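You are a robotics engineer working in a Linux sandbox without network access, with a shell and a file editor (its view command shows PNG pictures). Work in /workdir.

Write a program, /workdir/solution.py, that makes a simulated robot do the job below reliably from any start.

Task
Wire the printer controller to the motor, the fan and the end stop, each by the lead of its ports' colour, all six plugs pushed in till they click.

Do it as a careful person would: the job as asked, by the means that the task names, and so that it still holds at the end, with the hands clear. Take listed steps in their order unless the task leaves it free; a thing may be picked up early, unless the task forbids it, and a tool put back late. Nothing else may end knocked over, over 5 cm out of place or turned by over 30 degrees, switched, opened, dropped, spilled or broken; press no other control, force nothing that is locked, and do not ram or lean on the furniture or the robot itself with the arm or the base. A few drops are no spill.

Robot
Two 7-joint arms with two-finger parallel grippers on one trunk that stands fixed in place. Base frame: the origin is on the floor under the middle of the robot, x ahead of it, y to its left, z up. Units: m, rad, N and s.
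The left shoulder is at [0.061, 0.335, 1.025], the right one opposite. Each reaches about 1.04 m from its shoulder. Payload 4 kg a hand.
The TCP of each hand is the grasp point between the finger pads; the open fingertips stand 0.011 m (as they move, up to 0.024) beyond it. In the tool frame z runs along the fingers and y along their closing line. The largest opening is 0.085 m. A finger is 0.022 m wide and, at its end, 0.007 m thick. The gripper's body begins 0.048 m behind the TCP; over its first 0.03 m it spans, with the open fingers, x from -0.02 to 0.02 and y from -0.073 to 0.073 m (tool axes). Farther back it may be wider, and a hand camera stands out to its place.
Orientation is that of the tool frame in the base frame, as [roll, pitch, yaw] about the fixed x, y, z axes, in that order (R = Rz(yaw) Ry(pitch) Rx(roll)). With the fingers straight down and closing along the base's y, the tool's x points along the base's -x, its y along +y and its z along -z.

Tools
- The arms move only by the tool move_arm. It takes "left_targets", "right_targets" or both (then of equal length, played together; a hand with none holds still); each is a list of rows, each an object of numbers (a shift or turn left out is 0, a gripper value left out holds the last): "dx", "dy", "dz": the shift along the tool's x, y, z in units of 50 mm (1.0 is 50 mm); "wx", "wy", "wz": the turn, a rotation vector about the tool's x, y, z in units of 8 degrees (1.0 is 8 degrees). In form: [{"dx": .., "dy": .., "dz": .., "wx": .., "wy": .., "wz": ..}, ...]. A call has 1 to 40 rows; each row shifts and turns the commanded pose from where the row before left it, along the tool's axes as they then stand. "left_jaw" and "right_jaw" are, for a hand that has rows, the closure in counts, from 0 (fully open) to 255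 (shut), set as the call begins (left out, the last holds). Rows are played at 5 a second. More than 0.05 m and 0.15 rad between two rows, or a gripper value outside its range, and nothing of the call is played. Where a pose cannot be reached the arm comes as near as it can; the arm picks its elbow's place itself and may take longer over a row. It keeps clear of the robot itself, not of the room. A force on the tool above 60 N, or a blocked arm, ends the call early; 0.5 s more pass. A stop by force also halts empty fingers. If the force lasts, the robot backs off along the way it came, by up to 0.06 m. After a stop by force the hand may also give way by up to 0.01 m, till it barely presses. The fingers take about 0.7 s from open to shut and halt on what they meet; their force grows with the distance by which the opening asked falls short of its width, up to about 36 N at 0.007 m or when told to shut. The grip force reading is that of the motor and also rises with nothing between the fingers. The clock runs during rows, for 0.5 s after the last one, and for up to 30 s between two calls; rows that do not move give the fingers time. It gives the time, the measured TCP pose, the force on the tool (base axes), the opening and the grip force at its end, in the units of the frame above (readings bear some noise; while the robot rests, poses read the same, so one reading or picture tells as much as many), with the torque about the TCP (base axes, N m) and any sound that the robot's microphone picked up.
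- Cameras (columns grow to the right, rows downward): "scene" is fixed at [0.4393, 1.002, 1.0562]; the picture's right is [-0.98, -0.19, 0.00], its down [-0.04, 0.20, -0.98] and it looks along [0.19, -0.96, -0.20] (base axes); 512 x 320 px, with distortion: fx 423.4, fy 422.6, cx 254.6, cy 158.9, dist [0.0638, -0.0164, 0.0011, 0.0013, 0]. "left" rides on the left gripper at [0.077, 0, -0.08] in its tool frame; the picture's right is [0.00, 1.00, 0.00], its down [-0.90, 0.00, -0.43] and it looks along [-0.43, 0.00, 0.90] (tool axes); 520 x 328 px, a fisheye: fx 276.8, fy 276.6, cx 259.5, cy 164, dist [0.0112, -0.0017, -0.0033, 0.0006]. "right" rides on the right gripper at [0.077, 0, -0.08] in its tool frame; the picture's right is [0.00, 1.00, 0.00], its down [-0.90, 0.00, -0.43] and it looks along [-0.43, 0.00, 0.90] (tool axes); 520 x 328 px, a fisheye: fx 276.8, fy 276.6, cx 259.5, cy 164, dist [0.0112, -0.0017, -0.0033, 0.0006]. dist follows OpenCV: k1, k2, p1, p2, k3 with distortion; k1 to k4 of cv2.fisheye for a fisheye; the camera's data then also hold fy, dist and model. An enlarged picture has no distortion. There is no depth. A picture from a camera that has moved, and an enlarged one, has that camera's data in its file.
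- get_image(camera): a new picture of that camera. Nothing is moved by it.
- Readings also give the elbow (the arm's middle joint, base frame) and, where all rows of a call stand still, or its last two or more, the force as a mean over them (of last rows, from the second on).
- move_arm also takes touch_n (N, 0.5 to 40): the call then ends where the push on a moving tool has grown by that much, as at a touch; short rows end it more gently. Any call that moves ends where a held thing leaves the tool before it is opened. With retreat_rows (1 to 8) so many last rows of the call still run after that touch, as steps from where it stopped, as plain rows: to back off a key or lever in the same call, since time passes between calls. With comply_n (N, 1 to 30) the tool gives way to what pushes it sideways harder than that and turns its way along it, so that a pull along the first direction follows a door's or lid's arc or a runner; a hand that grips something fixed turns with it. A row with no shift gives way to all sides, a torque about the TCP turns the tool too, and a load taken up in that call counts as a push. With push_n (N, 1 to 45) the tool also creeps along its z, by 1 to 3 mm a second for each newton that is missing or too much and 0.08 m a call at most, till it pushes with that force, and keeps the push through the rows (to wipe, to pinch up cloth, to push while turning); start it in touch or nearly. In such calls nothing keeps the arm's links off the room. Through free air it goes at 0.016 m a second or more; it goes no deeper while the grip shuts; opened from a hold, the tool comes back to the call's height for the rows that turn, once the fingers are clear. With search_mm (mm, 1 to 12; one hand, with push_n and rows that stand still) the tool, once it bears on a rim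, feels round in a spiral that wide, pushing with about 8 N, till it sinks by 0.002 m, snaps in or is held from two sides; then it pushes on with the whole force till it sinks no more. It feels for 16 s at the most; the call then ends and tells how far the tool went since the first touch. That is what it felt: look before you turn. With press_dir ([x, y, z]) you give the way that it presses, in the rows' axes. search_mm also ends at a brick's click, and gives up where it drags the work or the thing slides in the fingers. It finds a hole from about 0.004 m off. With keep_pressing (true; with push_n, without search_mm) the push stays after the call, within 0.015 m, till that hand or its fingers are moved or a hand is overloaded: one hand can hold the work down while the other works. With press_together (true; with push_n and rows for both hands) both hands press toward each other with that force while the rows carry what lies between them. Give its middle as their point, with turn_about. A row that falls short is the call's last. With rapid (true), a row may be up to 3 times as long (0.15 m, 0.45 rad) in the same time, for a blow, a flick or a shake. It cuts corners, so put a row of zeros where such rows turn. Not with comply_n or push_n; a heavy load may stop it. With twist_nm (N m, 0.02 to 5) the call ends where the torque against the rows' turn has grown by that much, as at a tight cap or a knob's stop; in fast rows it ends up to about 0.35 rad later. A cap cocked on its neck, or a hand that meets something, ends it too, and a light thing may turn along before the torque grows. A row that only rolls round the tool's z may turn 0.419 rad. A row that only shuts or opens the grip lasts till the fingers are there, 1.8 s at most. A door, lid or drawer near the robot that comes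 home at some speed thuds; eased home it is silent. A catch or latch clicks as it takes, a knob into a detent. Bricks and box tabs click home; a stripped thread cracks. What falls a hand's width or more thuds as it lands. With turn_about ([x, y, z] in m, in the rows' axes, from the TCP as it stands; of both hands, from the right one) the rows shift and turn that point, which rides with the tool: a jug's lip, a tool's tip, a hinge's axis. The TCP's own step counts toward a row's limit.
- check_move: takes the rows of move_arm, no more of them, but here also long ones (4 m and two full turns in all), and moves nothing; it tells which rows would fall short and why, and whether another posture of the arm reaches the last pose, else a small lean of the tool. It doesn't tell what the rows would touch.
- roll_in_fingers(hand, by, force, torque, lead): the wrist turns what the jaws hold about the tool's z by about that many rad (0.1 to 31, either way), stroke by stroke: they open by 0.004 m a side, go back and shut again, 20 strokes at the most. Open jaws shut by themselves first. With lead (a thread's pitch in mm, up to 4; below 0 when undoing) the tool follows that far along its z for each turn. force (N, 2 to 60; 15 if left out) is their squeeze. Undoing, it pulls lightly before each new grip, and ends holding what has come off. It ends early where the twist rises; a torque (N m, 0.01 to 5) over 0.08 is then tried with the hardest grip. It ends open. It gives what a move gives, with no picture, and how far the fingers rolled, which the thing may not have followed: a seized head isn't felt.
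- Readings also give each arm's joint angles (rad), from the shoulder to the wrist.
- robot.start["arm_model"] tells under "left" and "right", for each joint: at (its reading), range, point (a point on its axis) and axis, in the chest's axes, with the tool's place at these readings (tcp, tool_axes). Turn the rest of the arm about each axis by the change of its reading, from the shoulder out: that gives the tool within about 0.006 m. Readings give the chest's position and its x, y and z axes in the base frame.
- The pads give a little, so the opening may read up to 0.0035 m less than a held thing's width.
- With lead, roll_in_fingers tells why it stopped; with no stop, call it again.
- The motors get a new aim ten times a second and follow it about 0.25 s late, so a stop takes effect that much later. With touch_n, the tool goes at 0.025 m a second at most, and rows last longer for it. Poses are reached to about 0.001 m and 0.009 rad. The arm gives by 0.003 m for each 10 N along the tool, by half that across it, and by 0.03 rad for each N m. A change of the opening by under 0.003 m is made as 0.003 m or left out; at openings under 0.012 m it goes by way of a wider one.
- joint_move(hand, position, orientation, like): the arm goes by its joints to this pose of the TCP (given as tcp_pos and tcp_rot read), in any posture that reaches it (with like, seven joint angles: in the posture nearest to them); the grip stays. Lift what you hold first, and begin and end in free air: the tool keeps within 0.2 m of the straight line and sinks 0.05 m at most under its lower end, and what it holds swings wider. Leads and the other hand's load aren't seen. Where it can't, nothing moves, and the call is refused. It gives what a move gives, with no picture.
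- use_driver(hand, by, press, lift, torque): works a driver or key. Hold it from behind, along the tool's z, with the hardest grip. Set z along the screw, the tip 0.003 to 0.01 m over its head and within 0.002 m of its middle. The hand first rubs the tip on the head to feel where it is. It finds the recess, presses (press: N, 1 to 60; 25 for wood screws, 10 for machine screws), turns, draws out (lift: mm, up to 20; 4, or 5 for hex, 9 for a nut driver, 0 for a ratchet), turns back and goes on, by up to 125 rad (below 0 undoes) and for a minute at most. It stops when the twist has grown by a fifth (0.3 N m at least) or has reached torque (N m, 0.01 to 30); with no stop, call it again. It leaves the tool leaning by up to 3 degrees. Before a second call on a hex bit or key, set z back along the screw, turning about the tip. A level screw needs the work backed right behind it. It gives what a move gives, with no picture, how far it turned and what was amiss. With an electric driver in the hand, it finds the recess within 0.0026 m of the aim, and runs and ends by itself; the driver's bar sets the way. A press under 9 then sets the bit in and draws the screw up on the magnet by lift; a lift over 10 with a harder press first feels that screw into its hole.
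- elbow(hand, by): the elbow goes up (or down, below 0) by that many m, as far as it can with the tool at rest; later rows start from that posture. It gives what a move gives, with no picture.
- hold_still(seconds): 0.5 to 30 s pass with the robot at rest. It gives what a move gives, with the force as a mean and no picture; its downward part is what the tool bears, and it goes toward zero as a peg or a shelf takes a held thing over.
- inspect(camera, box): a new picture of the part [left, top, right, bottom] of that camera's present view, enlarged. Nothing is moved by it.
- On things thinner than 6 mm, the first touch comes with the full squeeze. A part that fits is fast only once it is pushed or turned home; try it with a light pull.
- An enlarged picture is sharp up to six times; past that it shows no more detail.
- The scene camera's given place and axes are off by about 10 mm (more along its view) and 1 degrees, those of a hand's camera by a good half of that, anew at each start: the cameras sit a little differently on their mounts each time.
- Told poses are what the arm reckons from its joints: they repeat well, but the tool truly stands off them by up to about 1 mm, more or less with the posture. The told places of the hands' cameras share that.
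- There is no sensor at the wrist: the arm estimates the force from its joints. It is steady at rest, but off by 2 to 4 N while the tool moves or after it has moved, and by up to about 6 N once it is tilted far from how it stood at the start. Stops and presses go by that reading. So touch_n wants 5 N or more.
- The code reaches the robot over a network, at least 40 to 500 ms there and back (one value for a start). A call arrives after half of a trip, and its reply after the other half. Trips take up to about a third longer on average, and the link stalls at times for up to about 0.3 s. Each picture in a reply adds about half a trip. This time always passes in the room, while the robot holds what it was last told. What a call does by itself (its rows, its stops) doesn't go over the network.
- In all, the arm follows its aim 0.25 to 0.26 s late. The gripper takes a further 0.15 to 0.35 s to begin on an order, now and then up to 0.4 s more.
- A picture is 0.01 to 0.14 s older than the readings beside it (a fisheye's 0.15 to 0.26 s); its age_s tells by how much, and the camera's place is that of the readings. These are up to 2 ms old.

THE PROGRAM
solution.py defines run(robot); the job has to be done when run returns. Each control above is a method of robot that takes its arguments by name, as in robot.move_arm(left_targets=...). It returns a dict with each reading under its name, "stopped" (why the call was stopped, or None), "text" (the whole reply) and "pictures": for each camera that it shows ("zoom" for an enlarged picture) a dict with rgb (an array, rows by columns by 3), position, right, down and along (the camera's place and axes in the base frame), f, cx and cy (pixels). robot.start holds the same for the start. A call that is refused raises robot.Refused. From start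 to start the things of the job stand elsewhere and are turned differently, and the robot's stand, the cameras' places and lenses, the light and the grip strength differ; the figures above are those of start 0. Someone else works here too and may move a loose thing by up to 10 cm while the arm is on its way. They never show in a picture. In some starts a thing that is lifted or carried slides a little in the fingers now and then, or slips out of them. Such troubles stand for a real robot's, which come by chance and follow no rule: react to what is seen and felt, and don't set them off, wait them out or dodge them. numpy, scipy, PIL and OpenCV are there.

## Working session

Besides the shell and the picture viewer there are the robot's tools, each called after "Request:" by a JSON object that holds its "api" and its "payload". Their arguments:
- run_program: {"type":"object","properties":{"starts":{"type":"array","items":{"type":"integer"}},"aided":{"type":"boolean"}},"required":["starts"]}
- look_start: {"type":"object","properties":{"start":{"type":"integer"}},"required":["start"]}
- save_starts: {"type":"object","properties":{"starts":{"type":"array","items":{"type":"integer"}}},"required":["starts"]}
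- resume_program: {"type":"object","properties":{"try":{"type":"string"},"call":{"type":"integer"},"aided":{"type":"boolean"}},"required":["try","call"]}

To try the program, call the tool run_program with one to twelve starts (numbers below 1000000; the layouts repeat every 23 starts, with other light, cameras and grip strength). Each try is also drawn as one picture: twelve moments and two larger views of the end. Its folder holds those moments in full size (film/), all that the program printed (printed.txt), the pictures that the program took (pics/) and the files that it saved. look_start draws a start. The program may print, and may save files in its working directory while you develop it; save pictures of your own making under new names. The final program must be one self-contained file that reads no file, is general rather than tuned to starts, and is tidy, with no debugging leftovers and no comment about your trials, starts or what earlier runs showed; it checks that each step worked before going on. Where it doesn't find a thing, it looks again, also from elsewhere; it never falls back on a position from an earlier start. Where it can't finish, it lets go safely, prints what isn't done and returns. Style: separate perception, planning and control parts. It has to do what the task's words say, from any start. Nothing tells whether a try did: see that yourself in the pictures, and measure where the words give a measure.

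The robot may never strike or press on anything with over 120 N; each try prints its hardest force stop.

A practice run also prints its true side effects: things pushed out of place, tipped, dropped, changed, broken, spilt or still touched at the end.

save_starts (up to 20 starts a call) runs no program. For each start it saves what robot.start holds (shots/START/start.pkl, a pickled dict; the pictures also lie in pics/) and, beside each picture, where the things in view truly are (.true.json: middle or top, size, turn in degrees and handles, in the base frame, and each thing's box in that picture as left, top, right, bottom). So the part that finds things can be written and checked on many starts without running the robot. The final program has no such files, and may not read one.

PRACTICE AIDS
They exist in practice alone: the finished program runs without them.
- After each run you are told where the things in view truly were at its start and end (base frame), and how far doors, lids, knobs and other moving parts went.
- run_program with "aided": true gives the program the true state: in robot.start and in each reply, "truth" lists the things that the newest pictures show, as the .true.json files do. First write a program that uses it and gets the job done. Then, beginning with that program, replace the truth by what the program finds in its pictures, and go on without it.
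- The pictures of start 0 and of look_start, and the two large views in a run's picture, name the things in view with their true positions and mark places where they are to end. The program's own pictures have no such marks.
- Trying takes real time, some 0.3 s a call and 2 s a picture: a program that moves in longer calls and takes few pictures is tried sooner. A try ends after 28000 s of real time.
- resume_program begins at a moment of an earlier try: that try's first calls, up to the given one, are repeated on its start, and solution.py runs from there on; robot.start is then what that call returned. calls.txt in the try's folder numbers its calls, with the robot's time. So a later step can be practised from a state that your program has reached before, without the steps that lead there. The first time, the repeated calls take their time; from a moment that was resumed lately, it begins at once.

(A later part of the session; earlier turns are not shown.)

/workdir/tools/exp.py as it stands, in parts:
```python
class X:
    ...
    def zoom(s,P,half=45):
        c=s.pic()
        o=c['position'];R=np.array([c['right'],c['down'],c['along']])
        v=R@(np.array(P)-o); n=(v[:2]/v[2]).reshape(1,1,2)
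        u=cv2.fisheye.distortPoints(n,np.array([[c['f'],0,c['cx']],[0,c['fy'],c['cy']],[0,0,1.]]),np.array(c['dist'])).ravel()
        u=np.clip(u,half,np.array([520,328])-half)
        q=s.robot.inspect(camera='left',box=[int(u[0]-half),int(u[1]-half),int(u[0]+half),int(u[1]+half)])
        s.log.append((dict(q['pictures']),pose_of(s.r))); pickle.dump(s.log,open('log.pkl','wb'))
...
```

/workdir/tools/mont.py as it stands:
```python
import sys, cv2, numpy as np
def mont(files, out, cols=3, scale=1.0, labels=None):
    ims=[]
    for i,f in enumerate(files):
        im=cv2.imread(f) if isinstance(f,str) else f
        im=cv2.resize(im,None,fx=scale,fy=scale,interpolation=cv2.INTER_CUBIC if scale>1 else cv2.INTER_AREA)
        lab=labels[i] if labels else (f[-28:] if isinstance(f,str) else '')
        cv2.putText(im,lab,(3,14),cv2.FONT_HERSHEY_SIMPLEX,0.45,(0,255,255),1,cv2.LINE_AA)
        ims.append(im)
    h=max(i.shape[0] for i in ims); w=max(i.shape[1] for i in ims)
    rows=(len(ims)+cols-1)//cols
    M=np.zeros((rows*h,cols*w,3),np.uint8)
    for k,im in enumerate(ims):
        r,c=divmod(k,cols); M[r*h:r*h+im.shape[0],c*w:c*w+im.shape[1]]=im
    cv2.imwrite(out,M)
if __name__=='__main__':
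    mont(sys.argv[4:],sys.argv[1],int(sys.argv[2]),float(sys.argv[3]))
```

View /workdir/view/a.png

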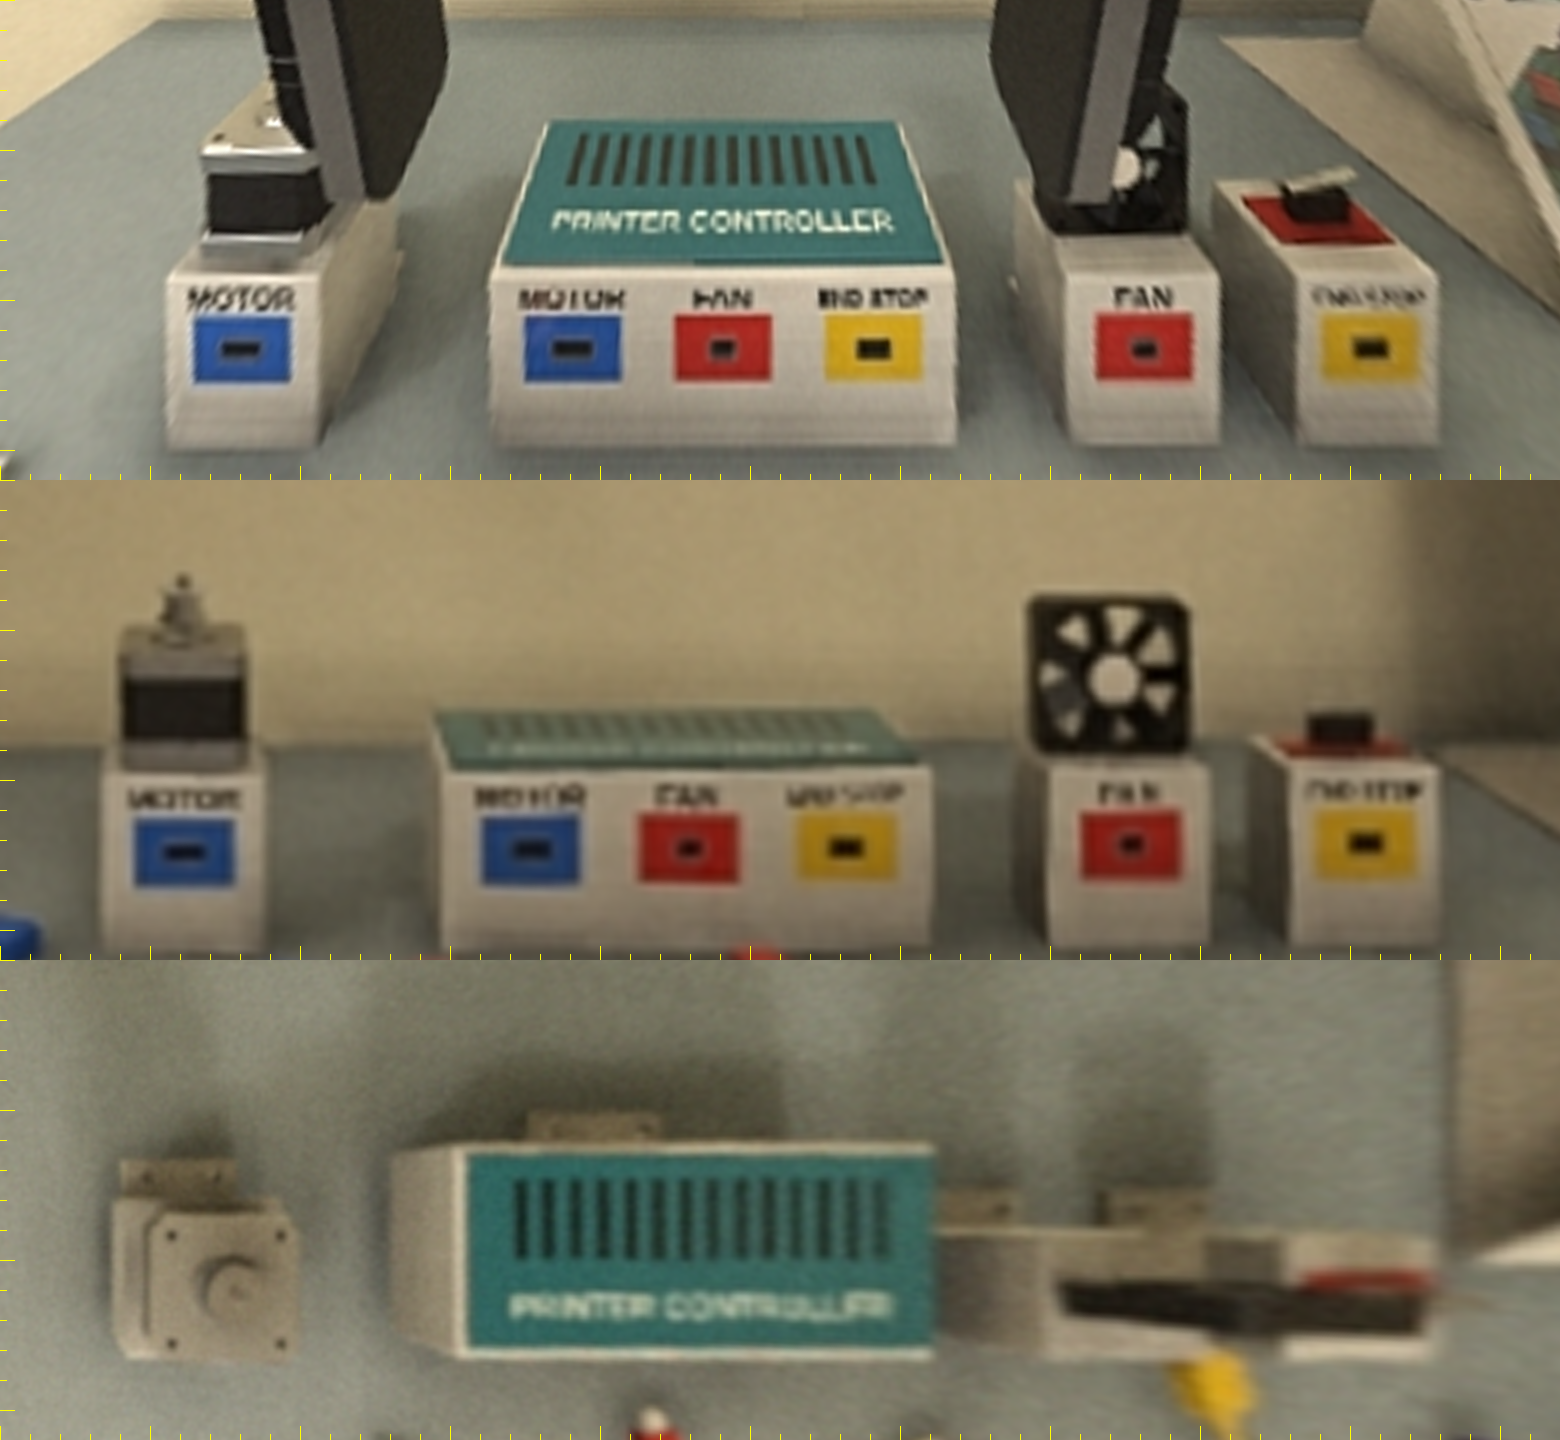

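```bash
mkdir -p /workdir/src; cd /workdir; cat > src/a_head.py <<'EOF'
"""Wires a printer controller to its motor, its fan and its end stop.

The left hand does the work. Its camera finds the row of boxes, calibrates
itself on the coloured port patches and locates each plug, first on the bench
and again between the fingers. Each plug is pushed in until it is heard to
click. A port that is too far off for an upright hand gets its plug by way of
the controller's port of the same colour, which holds the plug while the hand
takes it again at a slant.

Frames: a plug's origin is the middle of its body's front face, with x along
the nose and z up. A port's frame is that of a plug seated in it.
"""
import itertools
from dataclasses import dataclass
from functools import cached_property

import cv2
import numpy as np
from scipy.ndimage import gaussian_filter1d, map_coordinates
from scipy.optimize import least_squares
from scipy.spatial.transform import Rotation

MM = 0.001
DEG = np.pi / 180
UP = np.array([0.0, 0.0, 1.0])

# The leads.
COLOURS = ("blue", "red", "yellow")
PLUG_WIDTH = {"blue": 18 * MM, "red": 13 * MM, "yellow": 16 * MM}
PLUG_LENGTH, PLUG_HEIGHT, PLUG_ROUNDING = 22 * MM, 11 * MM, 1.2 * MM
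NOSE_LENGTH, NOSE_INSET = 7 * MM, 3 * MM
BOOT_LENGTH, BOOT_RADIUS = 8 * MM, 3.3 * MM

# The boxes. A block is (from, to) along the x, y and z of a box's middle port.
DEVICE = {"blue": "motor", "red": "fan", "yellow": "end stop"}
PATCH_SIZE = (32.1 * MM, 22.1 * MM)
PORT_PITCH, PORT_HEIGHT = 50 * MM, 34.5 * MM
BLOCKS = {
    "controller": [((0, -78, -35), (70, 78, 28))],
    "motor": [((0, -27, -35), (52, 27, 27)), ((3, -22, 27), (49, 22, 68)), ((17, -9, 68), (35, 9, 90))],
    "fan": [((0, -27, -35), (46, 27, 27)), ((12, -27, 27), (32, 27, 80))],
    "end stop": [((0, -25, -35), (46, 25, 29)), ((8, -17, 29), (36, 17, 48))],
}
TYPICAL_BENCH = 0.74  # only to aim the first look; the height is then measured


# ---------------------------------------------------------------- geometry

class Pose:
    """A position p with axes R."""

    def __init__(self, p=(0, 0, 0), R=None):
        self.p = np.array(p, float)
        self.R = np.eye(3) if R is None else np.array(R, float)

    @classmethod
    def from_vector(cls, vector):
        return cls(vector[:3], turn(vector[3:6]))

    def vector(self):
        return np.r_[self.p, Rotation.from_matrix(self.R).as_rotvec()]

    def __matmul__(self, other):
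        return Pose(self(other.p), self.R @ other.R)

    def __call__(self, points):
        return np.asarray(points) @ self.R.T + self.p

    def inverse(self):
        return Pose(-self.p @ self.R, self.R.T)

    def moved(self, shift):
        return Pose(self.p + shift, self.R)

    @property
    def heading(self):
        return np.arctan2(self.R[1, 0], self.R[0, 0])


def turn(rotation_vector):
    return Rotation.from_rotvec(rotation_vector).as_matrix()


def level(point, heading):
    return Pose(point, turn(heading * UP))


def unit(vectors):
    return vectors / np.maximum(np.linalg.norm(vectors, axis=-1, keepdims=True), 1e-12)


def wrapped(angle, middle=0.0):
    return (angle - middle + np.pi) % (2 * np.pi) - np.pi + middle


def grid(*axes):
    """All combinations of the values along each axis, one to a row."""
    return np.stack(np.meshgrid(*axes, indexing="ij"), -1).reshape(-1, len(axes)).astype(float)


def corners(low, high):
    return grid(*zip(low, high))


@dataclass(eq=False)
class Port:
    box: str
    colour: str
    pose: Pose
    filled: bool = False

    def __str__(self):
        return f"the {self.box}'s {self.colour} port"


@dataclass(eq=False)
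class Plug:
    colour: str
    pose: Pose
    score: float = 0.0


class Row:
    """The four boxes with their six ports, from the pose of each box's middle port."""

    def __init__(self, boxes):
        self.boxes = boxes
        self.ports = [Port("controller", colour, boxes["controller"] @ Pose([0, (1 - k) * PORT_PITCH, 0]))
                      for k, colour in enumerate(COLOURS)]
        self.ports += [Port(DEVICE[colour], colour, boxes[DEVICE[colour]]) for colour in COLOURS]
        self.bench = np.mean([pose.p[2] for pose in boxes.values()]) - PORT_HEIGHT
        self.heading = boxes["controller"].heading
        middle = np.mean([port.pose.p for port in self.ports[3:]], 0)
        ends = [port.pose.p for port in self.ports[3:] if port.colour != "red"]
        self.frame = level([*np.mean(ends, 0)[:2], self.bench], self.heading)

    def ports_of(self, colour):
        """The controller's port and the device's port of a colour."""
        return [port for port in self.ports if port.colour == colour]

    def blocks(self):
        return [(pose, np.array(low) * MM, np.array(high) * MM)
                for box, pose in self.boxes.items() for low, high in BLOCKS[box]]

    def clearance(self, points):
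        """The least distance from any of the points to a box."""
        gaps = []
        for pose, low, high in self.blocks():
            local = pose.inverse()(points)
            gaps.append(np.linalg.norm(local - np.clip(local, low, high), axis=-1).min())
        return min(gaps)


EOF
sed -i '/middle = np.mean(\[port.pose.p for port in self.ports\[3:\]\], 0)/d' src/a_head.py
cat > src/b_perception.py <<'EOF'
# -------------------------------------------------------------- perception

class View:
    """A picture with its camera. mount corrects the camera's told place."""

    def __init__(self, picture, mount=Pose()):
        axes = np.array([picture["right"], picture["down"], picture["along"]]).T
        self.told = Pose(picture["position"], Rotation.from_matrix(axes).as_matrix())
        self.pose = self.told @ mount
        self.rgb = picture["rgb"].astype(np.float32)
        self.focal = np.array([picture["f"], picture.get("fy", picture["f"])])
        self.centre = np.array([picture["cx"], picture["cy"]])
        self.fisheye = np.array(picture["dist"]) if picture.get("model") == "fisheye" else None
        self.size = np.array(self.rgb.shape[1::-1])

    def _lens(self, angle):
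        return angle * (1 + angle ** 2 * np.polyval(self.fisheye[::-1], angle ** 2))

    def project(self, points, pose=None):
        local = (pose or self.pose).inverse()(points)
        across, depth = local[..., :2], local[..., 2:]
        if self.fisheye is None:
            flat = across / np.maximum(depth, 1e-3)
        else:
            angle = np.arctan2(np.linalg.norm(across, axis=-1, keepdims=True), depth)
            flat = unit(across) * self._lens(np.minimum(angle, 1.3))
        return flat * self.focal + self.centre

    def on_plane(self, pixels, height):
        """Where the rays through the pixels meet a level plane."""
        flat = (np.asarray(pixels, float) - self.centre) / self.focal
        if self.fisheye is not None:
            angles = np.linspace(0, 1.3, 200)
            radius = np.linalg.norm(flat, axis=-1, keepdims=True)
            flat = unit(flat) * np.tan(np.interp(radius, self._lens(angles), angles))
        rays = np.concatenate([flat, np.ones_like(flat[..., :1])], -1) @ self.pose.R.T
        return self.pose.p + rays * (height - self.pose.p[2]) / np.minimum(rays[..., 2:], -1e-3)

    def scale(self, point):
        """Pixels to the metre at a point."""
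        return self.focal[0] / np.linalg.norm(point - self.pose.p)

    def shows(self, points):
        pixels = self.project(points)
        return np.all((pixels >= 0) & (pixels <= self.size - 1), -1)

    def at(self, layer, points):
        return sample(layer, self.project(points))

    def silhouette(self, points, grow=0.0):
        """The mask of the points' convex hull, grown by so many metres."""
        mask = np.zeros(self.rgb.shape[:2], np.uint8)
        hull = cv2.convexHull(np.clip(self.project(points), -3000, 3000).round().astype(np.int32))
        cv2.fillConvexPoly(mask, hull, 1)
        rim = int(round(2 * grow * self.scale(np.mean(points, 0))))
        if rim:
            cv2.polylines(mask, [hull], True, 1, min(rim, 200))
        return mask > 0

    @cached_property
    def smooth(self):
        return cv2.GaussianBlur(self.rgb, (0, 0), 0.7)

    @cached_property
    def brightness(self):
        return self.smooth.mean(-1)

    @cached_property
    def tint(self):
        """For each colour, its surplus over the others. It mixes linearly across an edge."""
        r, g, b = np.moveaxis(self.smooth, -1, 0)
        return {"blue": b - r, "red": r - g, "yellow": g - b}

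    @cached_property
    def strength(self):
        """For each colour, how surely a pixel has it, from 0 to 1, whatever the shade."""
        r, g, b = np.moveaxis(self.smooth + 4, -1, 0)

        def ramp(value, low, high):
            return np.clip((value - low) / (high - low), 0, 1)

        lit = ramp(self.smooth.max(-1), 25, 45)
        return {
            "blue": lit * ramp(1 - r / b, 0.15, 0.45) * ramp(1 - g / b, 0.05, 0.2) * ramp(g / r, 0.9, 1.05),
            "red": lit * ramp(1 - np.maximum(g, b) / r, 0.25, 0.55) * ramp(1 - (g - b) / r, 0.72, 0.82),
            "yellow": lit * ramp(1 - b / g, 0.35, 0.6) * ramp(g / r, 0.55, 0.68) * ramp(r / g, 0.95, 1.05),
            "teal": lit * ramp(1 - r / g, 0.2, 0.45) * ramp(g / b, 0.8, 0.92) * ramp(b / g, 0.7, 0.82),
        }

    @cached_property
    def leads(self):
        return np.max([self.strength[colour] for colour in COLOURS], 0)


def sample(layer, pixels):
    return map_coordinates(layer, [pixels[..., 1], pixels[..., 0]], order=1, mode="nearest")


def outlines(mask):
    return cv2.findContours(mask.astype(np.uint8), cv2.RETR_EXTERNAL, cv2.CHAIN_APPROX_NONE)[0]


def find_edges(layer, pixels, normals, reach, gate=None):
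    """Where the layer falls off along each outward normal, and by how much a pixel.

    With a gate, only edges count that have the gate high inside and low outside.
    """
    steps = np.arange(-reach - 4, reach + 4.25, 0.5)
    line = pixels[:, None] + steps[:, None] * normals[:, None]
    fall = np.maximum(-2 * gaussian_filter1d(sample(layer, line), 1.5, axis=1, order=1), 0)
    merit = fall * (abs(steps) <= reach) / (1 + (steps / reach) ** 2)
    if gate is not None:
        step = 3 * normals[:, None]
        merit *= np.maximum(sample(gate, line - step) - sample(gate, line + step), 0)
    best = merit.argmax(1)
    each = np.arange(len(best))
    peak = np.maximum(fall - 0.4 * fall[each, best, None], 0) * (abs(steps - steps[best, None]) <= 2.5)
    offset = peak @ steps / np.maximum(peak.sum(1), 1e-9)
    return pixels + offset[:, None] * normals, merit[each, best]


# The row of boxes.

def find_controller(view):
    """A rough pose of the controller's middle port, from its teal lid and the side where the leads lie."""
    top = TYPICAL_BENCH + PORT_HEIGHT + BLOCKS["controller"][0][1][2] * MM
    mask = cv2.morphologyEx((view.strength["teal"] > 0.5).astype(np.uint8), cv2.MORPH_CLOSE, np.ones((5, 5)))
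    leads = view.on_plane(np.argwhere(view.leads > 0.6)[:, ::-1], TYPICAL_BENCH)
    for outline in sorted(outlines(mask), key=cv2.contourArea, reverse=True)[:3]:
        lid = view.on_plane(outline[:, 0], top)[:, :2].astype(np.float32)
        middle, sides, angle = cv2.minAreaRect(lid)
        long, short = max(sides), min(sides)
        if not (0.115 < long < 0.19 and 0.045 < short < 0.09 and cv2.contourArea(lid) > 0.7 * long * short):
            continue
        pose = level([*middle, TYPICAL_BENCH + PORT_HEIGHT], angle * DEG + (sides[0] > sides[1]) * np.pi / 2)
        local = pose.inverse()(leads)
        sides_of_leads = local[(abs(local[:, 1]) < 0.3) & (abs(abs(local[:, 0]) - 0.17) < 0.12), 0]
        if len(sides_of_leads) > 50:
            facing = pose.heading + np.pi * (np.mean(sides_of_leads > 0) > 0.5)
            return level(pose.p, facing) @ Pose([-short / 2, 0, 0])
    return None


def slotted_blobs(view, colour):
    """The middles of the colour's blobs that have a dark slot in them."""
    middles = []
    for outline in outlines(view.strength[colour] > 0.5):
        hull = cv2.convexHull(outline)
        moments = cv2.moments(hull)
        if moments["m00"] < 40 or cv2.contourArea(outline) < 0.6 * moments["m00"]:
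            continue
        middle = np.array([moments["m10"], moments["m01"]]) / moments["m00"]
        ring = middle + 0.75 * (hull[:, 0] - middle)
        value = view.smooth.max(-1)
        if sample(value, middle[None])[0] < 0.8 * np.median(sample(value, ring)):
            middles.append(middle)
    return middles


def find_row(view, guess):
    """The row from a picture of its front. guess is the rough pose of the controller's middle port."""
    blobs = {colour: slotted_blobs(view, colour) for colour in COLOURS}
    ports = np.outer([1, 0, -1], [0, PORT_PITCH, 0])
    fits = []
    for triple in itertools.product(*blobs.values()):
        seen = view.on_plane(np.array(triple), guess.p[2])
        if np.linalg.norm(seen - guess(ports), axis=1).max() < 0.09:
            fit = least_squares(lambda x: (view.project(level(x[:3], x[3])(ports)) - triple).ravel(),
                                [*seen[1], guess.heading])
            if fit.cost < 3 and abs(fit.x[2] - guess.p[2]) < 0.08:
                fits.append(fit)
    if not fits:
        return None
    x = min(fits, key=lambda fit: fit.cost).x
    boxes = {"controller": level(x[:3], x[3])}
    for colour in COLOURS:
        points = view.on_plane(np.array(blobs[colour]), x[2])
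        local = boxes["controller"].inverse()(points)
        misfit = abs(local[:, 0]) + ((abs(local[:, 1]) < 0.085) | (abs(local[:, 1]) > 0.4))
        if misfit.min() > 0.04:
            return None
        boxes[DEVICE[colour]] = level(points[misfit.argmin()], x[3])
    return Row(boxes)


def patch_corners(pose):
    return pose(np.array([[0, -1, -1], [0, 1, -1], [0, 1, 1], [0, -1, 1]]) * [0, *PATCH_SIZE] / 2)


def measure_patch(view, port):
    """The pixels of the four corners of a port's patch, or None unless all its sides are seen."""
    expected = view.project(patch_corners(port.pose))
    area = cv2.contourArea(expected.astype(np.float32))
    shapes = [shape for shape in outlines(view.strength[port.colour] > 0.5)
              if 0.7 < cv2.contourArea(shape) / area < 1.4]
    if not shapes:
        return None
    shape = min(shapes, key=lambda shape: np.linalg.norm(shape.mean((0, 1)) - expected.mean(0)))
    quad = cv2.approxPolyDP(shape, 0.02 * cv2.arcLength(shape, True), True)[:, 0].astype(float)
    if len(quad) != 4 or quad.min() < 4 or (quad > view.size - 5).any():
        return None
    middle = quad.mean(0)
    order = [np.linalg.norm(quad - middle - corner, axis=1).argmin() for corner in expected - expected.mean(0)]
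    if len(set(order)) < 4:
        return None
    lines = []
    for a, b in zip(quad[order], np.roll(quad[order], -1, 0)):
        normal = unit((b - a)[::-1] * [1, -1])
        normal *= np.sign(normal @ (a - middle))
        along = a + np.linspace(0.1, 0.9, 30)[:, None] * (b - a)
        edge, _ = find_edges(view.tint[port.colour], along, np.tile(normal, (30, 1)), 5)
        _, spread, axes = np.linalg.svd(edge - edge.mean(0))
        if spread[1] / np.sqrt(30) > 0.4:
            return None
        lines.append(np.r_[axes[1], -axes[1] @ edge.mean(0)])
    crossings = np.cross(np.roll(lines, 1, 0), lines)
    return crossings[:, :2] / crossings[:, 2:]


def calibrate(row, sightings):
    """Fits the camera's mount and the boxes to sightings (view, port, corner pixels).

    Returns the mount, the new row and each sighting's misfit in metres.
    """
    names = list(row.boxes)

    def unpack(x):
        boxes = {name: level(x[6 + 4 * k:9 + 4 * k], x[9 + 4 * k]) for k, name in enumerate(names)}
        return Pose.from_vector(x[:6]), Row(boxes)

    def misfits(x):
        mount, fitted = unpack(x)
        return np.array([
            (view.project(patch_corners(fitted.ports[row.ports.index(port)].pose), view.told @ mount) - pixels)
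            / view.scale(port.pose.p) for view, port, pixels in sightings])

    start = np.r_[np.zeros(6), np.ravel([[*pose.p, pose.heading] for pose in row.boxes.values()])]
    leeway = np.r_[[6 * MM] * 3, [0.7 * DEG] * 3, [0.05] * (4 * len(names))]

    def residuals(x):
        return np.r_[misfits(x).ravel() / (0.1 * MM), (x - start) / leeway]

    x = least_squares(residuals, start, x_scale=leeway).x
    x = least_squares(residuals, x, x_scale=leeway, loss="cauchy").x
    return *unpack(x), np.sqrt((misfits(x) ** 2).mean((1, 2)))


# The plugs.

def body_box(colour):
    half = PLUG_WIDTH[colour] / 2
    return np.array([-PLUG_LENGTH, -half, -PLUG_HEIGHT / 2]), np.array([0, half, PLUG_HEIGHT / 2])


def nose_box(colour):
    high = np.array([NOSE_LENGTH, PLUG_WIDTH[colour] / 2 - NOSE_INSET, PLUG_HEIGHT / 2 - NOSE_INSET])
    return high * [0, -1, -1], high


def tail_box(length):
    return (np.array([-PLUG_LENGTH - length, -BOOT_RADIUS, -BOOT_RADIUS]),
            np.array([-PLUG_LENGTH, BOOT_RADIUS, BOOT_RADIUS]))


def hidden_by_row(view, row):
    """The mask of the boxes and of the plugs that are seated in them."""
    solids = [pose(corners(low, high)) for pose, low, high in row.blocks()]
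    solids += [port.pose(corners(*body_box(port.colour))) for port in row.ports if port.filled]
    return np.any([view.silhouette(solid) for solid in solids], 0)


def match_plug(view, colour, middle, hidden):
    """The level pose near middle (a body's centre) that looks most like a plug, with a score of up to 1."""
    half = PLUG_WIDTH[colour] / 2
    parts = [
        grid(np.array([-19, -15, -11, -7, -3]) * MM, [2.5 * MM - half, 0, half - 2.5 * MM], [0]),
        grid(np.array([-25, -28, -31, -34, -38]) * MM, [0], [0]),
        np.vstack([grid(np.array([-18, -11, -4]) * MM, [-half - 4.5 * MM, half + 4.5 * MM], [0]),
                   grid([-28 * MM], [-7 * MM, 7 * MM], [0]), grid([6 * MM, 9 * MM], [-3 * MM, 3 * MM], [0])]),
        grid([4.5 * MM, 5.5 * MM], [-1.5 * MM, 1.5 * MM], [2.5 * MM]),
        grid([5 * MM], [-half - 2 * MM, half + 2 * MM], [0]),
    ]
    shifts = middle + grid(*[np.arange(-4.5, 5, 1.5) * MM] * 2, [0])
    turns = turn(np.outer(np.arange(0, 360, 5) * DEG, UP))

    def read(layer, part):
        offsets = np.einsum("hij,pj->hpi", turns, part + [PLUG_LENGTH / 2, 0, 0])
        return view.at(layer, shifts[:, None, None] + offsets).mean(-1)

    own = view.strength[colour] * ~hidden
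    covered = np.maximum(own, 0.6 * view.leads * ~hidden)
    body, tail, outside = read(covered, parts[0]), read(covered, parts[1]), read(own, parts[2])
    nose = np.clip(read(view.brightness, parts[3]) / (read(view.brightness, parts[4]) + 1) - 1, 0, 0.3) / 0.3
    score = 0.45 * body + 0.3 * tail + 0.25 * nose * (1 - read(view.leads, parts[3])) - 0.45 * outside
    i, k = np.unravel_index(score.argmax(), score.shape)
    return Plug(colour, Pose(shifts[i], turns[k]) @ Pose([PLUG_LENGTH / 2, 0, 0]), score[i, k])


def find_plugs(view, row, colour):
    """The loose plugs of a colour on the bench: the thick places of its lead that have a nose and a tail."""
    xs, ys = np.arange(-400, 80) * MM, np.arange(-480, 480) * MM
    points = row.frame(grid(xs, ys, [PLUG_HEIGHT / 2])).reshape(len(xs), len(ys), 3)
    pixels = view.project(points).astype(np.float32)
    hidden = hidden_by_row(view, row)

    def from_above(layer):
        return cv2.remap(layer * ~hidden, pixels, None, cv2.INTER_LINEAR)

    own = from_above(view.strength[colour])
    solid = cv2.morphologyEx((from_above(view.leads) > 0.5).astype(np.uint8), cv2.MORPH_CLOSE, np.ones((3, 3)))
    thick = cv2.distanceTransform(solid, cv2.DIST_L2, 5) >= 4.5
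    share = cv2.GaussianBlur(own, (0, 0), 5) * thick
    plugs = []
    for _ in range(6):
        i, k = np.unravel_index(share.argmax(), share.shape)
        if share[i, k] < 0.4:
            break
        cv2.circle(share, (int(k), int(i)), 13, 0, -1)
        plugs.append(match_plug(view, colour, points[i, k], hidden))
    return distinct([plug for plug in plugs if plug.score > 0.55])


def distinct(plugs):
    """The best of each group of sightings of one plug, best first."""
    kept = []
    for plug in sorted(plugs, key=lambda plug: -plug.score):
        if all(np.linalg.norm(body_middle(plug) - body_middle(other)) > 14 * MM for other in kept):
            kept.append(plug)
    return kept


def body_middle(plug):
    return plug.pose([-PLUG_LENGTH / 2, 0, 0])


def box_outline(view, pose, low, high, rounding):
    """Points on the outline of a rounded box as the view sees it, their outward normals and their edges' numbers."""
    eye = pose.inverse()(view.pose.p)
    low, high = low + rounding, high - rounding
    points, normals, edges = [], [], []
    for axis in range(3):
        across = [k for k in range(3) if k != axis]
        for number, sides in enumerate(itertools.product((-1, 1), repeat=2)):
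            outward = np.zeros(3)
            outward[across] = sides
            corner = np.where(outward > 0, high, low)
            facing = ((eye - corner) * outward)[across] > 0
            if facing[0] == facing[1]:
                continue
            count = max(int((high - low)[axis] / (0.5 * MM)), 3)
            line = np.tile(corner, (count, 1))
            line[:, axis] = np.linspace(low[axis] + 0.4 * MM, high[axis] - 0.4 * MM, count)
            normal = unit(np.cross(np.eye(3)[axis], corner - eye))
            normal *= np.sign(normal @ outward)
            points.append(line + rounding * normal)
            normals.append(np.tile(normal, (count, 1)))
            edges.append(np.full(count, 4 * axis + number))
    return np.vstack(points), np.vstack(normals), np.concatenate(edges)


def plug_edges(view, colour, pose, reach):
    """Pairs the outline of a plug at pose with edges in the picture, up to reach metres off.

    Returns the model's points, the pixels found, their normals, and which of them were clear edges.
    """
    body, nose = body_box(colour), nose_box(colour)
    tail = view.silhouette(pose(corners(*tail_box(25 * MM))), 1 * MM)
    body_mask = view.silhouette(pose(corners(*body)), 0.3 * MM)
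    found = []
    for box, rounding, excluded, layer, gate in (
            (body, PLUG_ROUNDING, tail, view.tint[colour], view.strength[colour]),
            (nose, 0.0, body_mask, view.brightness * (1 - 0.7 * view.leads), None)):
        points, normals, edges = box_outline(view, pose, *box, rounding)
        pixels = view.project(pose(points))
        on_rib = (edges < 4) & (abs(points[:, 0] + 15 * MM) < 4.2 * MM)
        use = (sample(excluded.astype(np.float32), pixels) < 0.5) & ~on_rib & view.shows(pose(points))
        points, pixels = points[use], pixels[use]
        normals = unit(view.project(pose(points + 0.1 * MM * normals[use])) - pixels)
        edge, merit = find_edges(layer, pixels, normals, max(reach * view.scale(pose.p), 2.0), gate)
        found.append((points, edge, normals, merit > 3))
    return [np.concatenate(part) for part in zip(*found)]


def fit_plug(view, colour, guess, leeway, reach=3 * MM):
    """The plug whose outline fits the picture; its score is the share of the outline that was matched.

    leeway tells how far it may be from guess: along and about its own x, y and z.
    """
    leeway = np.array(leeway) * np.repeat([MM, DEG], 3)
    x = np.zeros(6)
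    scale = view.scale(guess.p)
    for reach in (reach, reach / 2, 1 * MM, 0.5 * MM, 0.35 * MM):
        points, edge, normals, clear = plug_edges(view, colour, guess @ Pose.from_vector(x), reach)
        if clear.sum() < 12:
            return Plug(colour, guess, 0.0)

        def misfit(x):
            return ((view.project((guess @ Pose.from_vector(x))(points)) - edge) * normals).sum(1)[clear] / scale

        def residuals(x):
            soft = misfit(x) / (0.3 * reach)
            return np.r_[np.sign(soft) * np.sqrt(np.log1p(soft ** 2)), x / leeway]

        x = least_squares(residuals, x, x_scale=leeway, max_nfev=15).x
    return Plug(colour, guess @ Pose.from_vector(x), np.sum(abs(misfit(x)) < 0.25 * MM) / len(clear))


EOF
cat > tools/dev.py <<'EOF'
import sys, glob, json, pickle, os
sys.path.insert(0,'/workdir/tools')
from mont import mont
exec(''.join(open(f).read() for f in sorted(glob.glob('/workdir/src/*.py'))))
np.set_printoptions(precision=2,suppress=True,linewidth=160)
def overlay(view,plug,reach=0.5e-3,zoom=1):
    im=np.ascontiguousarray(view.rgb[...,::-1].astype(np.uint8))
    pts,edge,n,clear=plug_edges(view,plug.colour,plug.pose,reach)
    for p,e,c in zip(view.project(plug.pose(pts)),edge,clear):
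        cv2.circle(im,tuple((e*16).astype(int)),24,(0,255,0) if c else (255,0,255),-1,cv2.LINE_AA,4)
        cv2.circle(im,tuple((p*16).astype(int)),12,(0,0,0),-1,cv2.LINE_AA,4)
    return im
def fmt(pose): 
    v=pose.vector(); return f"{v[:3]*1000} {np.degrees(v[3:])}"
EOF
cat > tools/t1.py <<'EOF'
exec(open('/workdir/tools/dev.py').read())
import time
log=pickle.load(open('runs/007_start2/log.pkl','rb'))
row=Row({'controller':level([0.745,0.282,0.771],0),'motor':level([0.745,0.39,0.771],0),'fan':level([0.745,0.14,0.771],0),'end stop':level([0.745,0.07,0.771],0)})
S=[]
for pic,_ in log[:25]:
    if 'zoom' in pic:
        v=View(pic['zoom'])
        for port in row.ports[:3]:
            q=measure_patch(v,port)
            if q is not None and v.shows(port.pose.p): S.append((v,port,q))
t=time.time(); mount,row2,mis=calibrate(row,S); print(time.time()-t,fmt(mount),fmt(row2.boxes['controller']),mis*1000)
pickle.dump(mount.vector(),open('view/mount.pkl','wb'))
Z=[l[0]['zoom'] for l in log if 'zoom' in l[0]]
ims=[];L=(3,3,1.5,5,5,10)
for i,col,c,h in [(3,'red',(0.702,0.35),-7),(7,'red',(0.702,0.35),-7),(15,'red',(0.702,0.35),-7),(20,'blue',(0.709,0.417),-8),(22,'blue',(0.709,0.417),-8),(23,'blue',(0.722,0.517),-8)]:
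    v=View(Z[i],mount); g=level([*c,0.7455],h*DEG)@Pose([0.0115,0,0])
    t=time.time();p=fit_plug(v,col,g,L); print(i,col,fmt(p.pose),round(p.score,2),round(time.time()-t,2)); ims.append(overlay(v,p))
for run,col,g0 in (('008','red',level([0.702,0.35,0.7455],-6.7*DEG)@Pose([0.0115,0,0])),('009','yellow',None)):
    log=pickle.load(open(f'runs/{run}_start2/log.pkl','rb')); Z=[l for l in log if 'zoom' in l[0]]
    if g0 is None: Z=Z[4:]; g0=level([0.7486,0.2301,0.7745],0)
    held=None
    for k,(pic,(p,R)) in enumerate(Z):
        v=View(pic['zoom'],mount); T=Pose(p,R)
        g=g0 if k<(2 if run=='008' else 3) else T@held
        f=fit_plug(v,col,g,(3,1,3,3,5,2)); 
        if k==(1 if run=='008' else 2): held=T.inverse()@g0
        print(run,k,fmt(f.pose),'| rel',fmt(g.inverse()@f.pose),round(f.score,2))
        if k in (1,2,4): ims.append(overlay(v,f))
mont(ims,'view/a.png',4,0.75)
EOF
python3 tools/t1.py
```

```text
0.09664130210876465 [-0.55  4.54 -0.38] [-0.01 -0.74 -0.12] [748.7  280.23 774.65] [ 0.    0.   -0.02] [0.04 0.02 0.05 0.05 0.05 0.06 0.07 0.02 0.01 0.05 0.03 0.1  0.08]
3 red [713.92 349.46 746.02] [ 1.49  2.57 -4.84] 0.89 0.08
7 red [713.13 349.54 746.72] [-0.87  3.4  -8.05] 0.98 0.07
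15 red [713.06 349.02 747.01] [ 1.27  3.61 -5.31] 0.96 0.06
20 blue [720.38 416.46 746.39] [ 1.18  3.19 -6.81] 0.99 0.07
22 blue [721.15 417.74 744.93] [ 2.65  2.31 -5.5 ] 0.98 0.07
23 blue [734.31 517.59 745.25] [ 0.85  0.7  -6.7 ] 0.86 0.08
008 0 [713.37 349.35 746.25] [ 0.41  3.   -6.67] | rel [-0.13  0.68  0.75] [0.23 3.02 0.03] 0.96
008 1 [712.63 348.84 746.65] [ 0.26  3.35 -7.38] | rel [-0.81  0.09  1.15] [ 0.06  3.36 -0.68] 0.67
008 2 [707.62 348.74 772.93] [ 1.32  2.67 -6.61] | rel [ 3.94 -0.16 -2.77] [1.16 2.75 0.09] 0.78
008 3 [739.31 280.2  776.23] [-0.19  3.78  0.29] | rel [-0.77 -0.2   1.48] [ 0.06  3.66 -0.64] 0.65
008 4 [746.59 280.63 776.29] [-0.31 -0.51  1.45] | rel [-1.65  0.17  1.96] [-0.16 -1.59  0.66] 0.34
008 5 [739.34 280.51 771.13] [1.15 3.39 1.8 ] | rel [ 5.43  0.08 -3.66] [1.17 3.15 0.98] 0.62
009 0 [750.98 230.69 771.01] [0.21 5.5  0.9 ] | rel [ 2.38  0.59 -3.49] [0.21 5.5  0.9 ] 0.56
009 1 [750.89 231.12 773.54] [ 0.74  1.26 -0.75] | rel [ 2.29  1.02 -0.96] [ 0.74  1.26 -0.75] 0.46
009 2 [750.81 230.3  773.31] [ 3.43  3.25 -3.3 ] | rel [ 2.21  0.2  -1.19] [ 3.43  3.25 -3.3 ] 0.16
009 3 [734.66 229.86 776.13] [1.62 3.95 3.8 ] | rel [-2.23  0.26  1.55] [1.67 3.89 3.81] 0.44
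009 4 [740.02 231.58 773.23] [-0.45  3.75 -0.13] | rel [ 3.23  2.   -1.24] [-0.4   3.69 -0.12] 0.34
009 5 [750.64 229.85 773.27] [ 3.99  3.14 -3.43] | rel [ 1.99 -0.17 -1.09] [ 3.95  2.75 -3.19] 0.15
```

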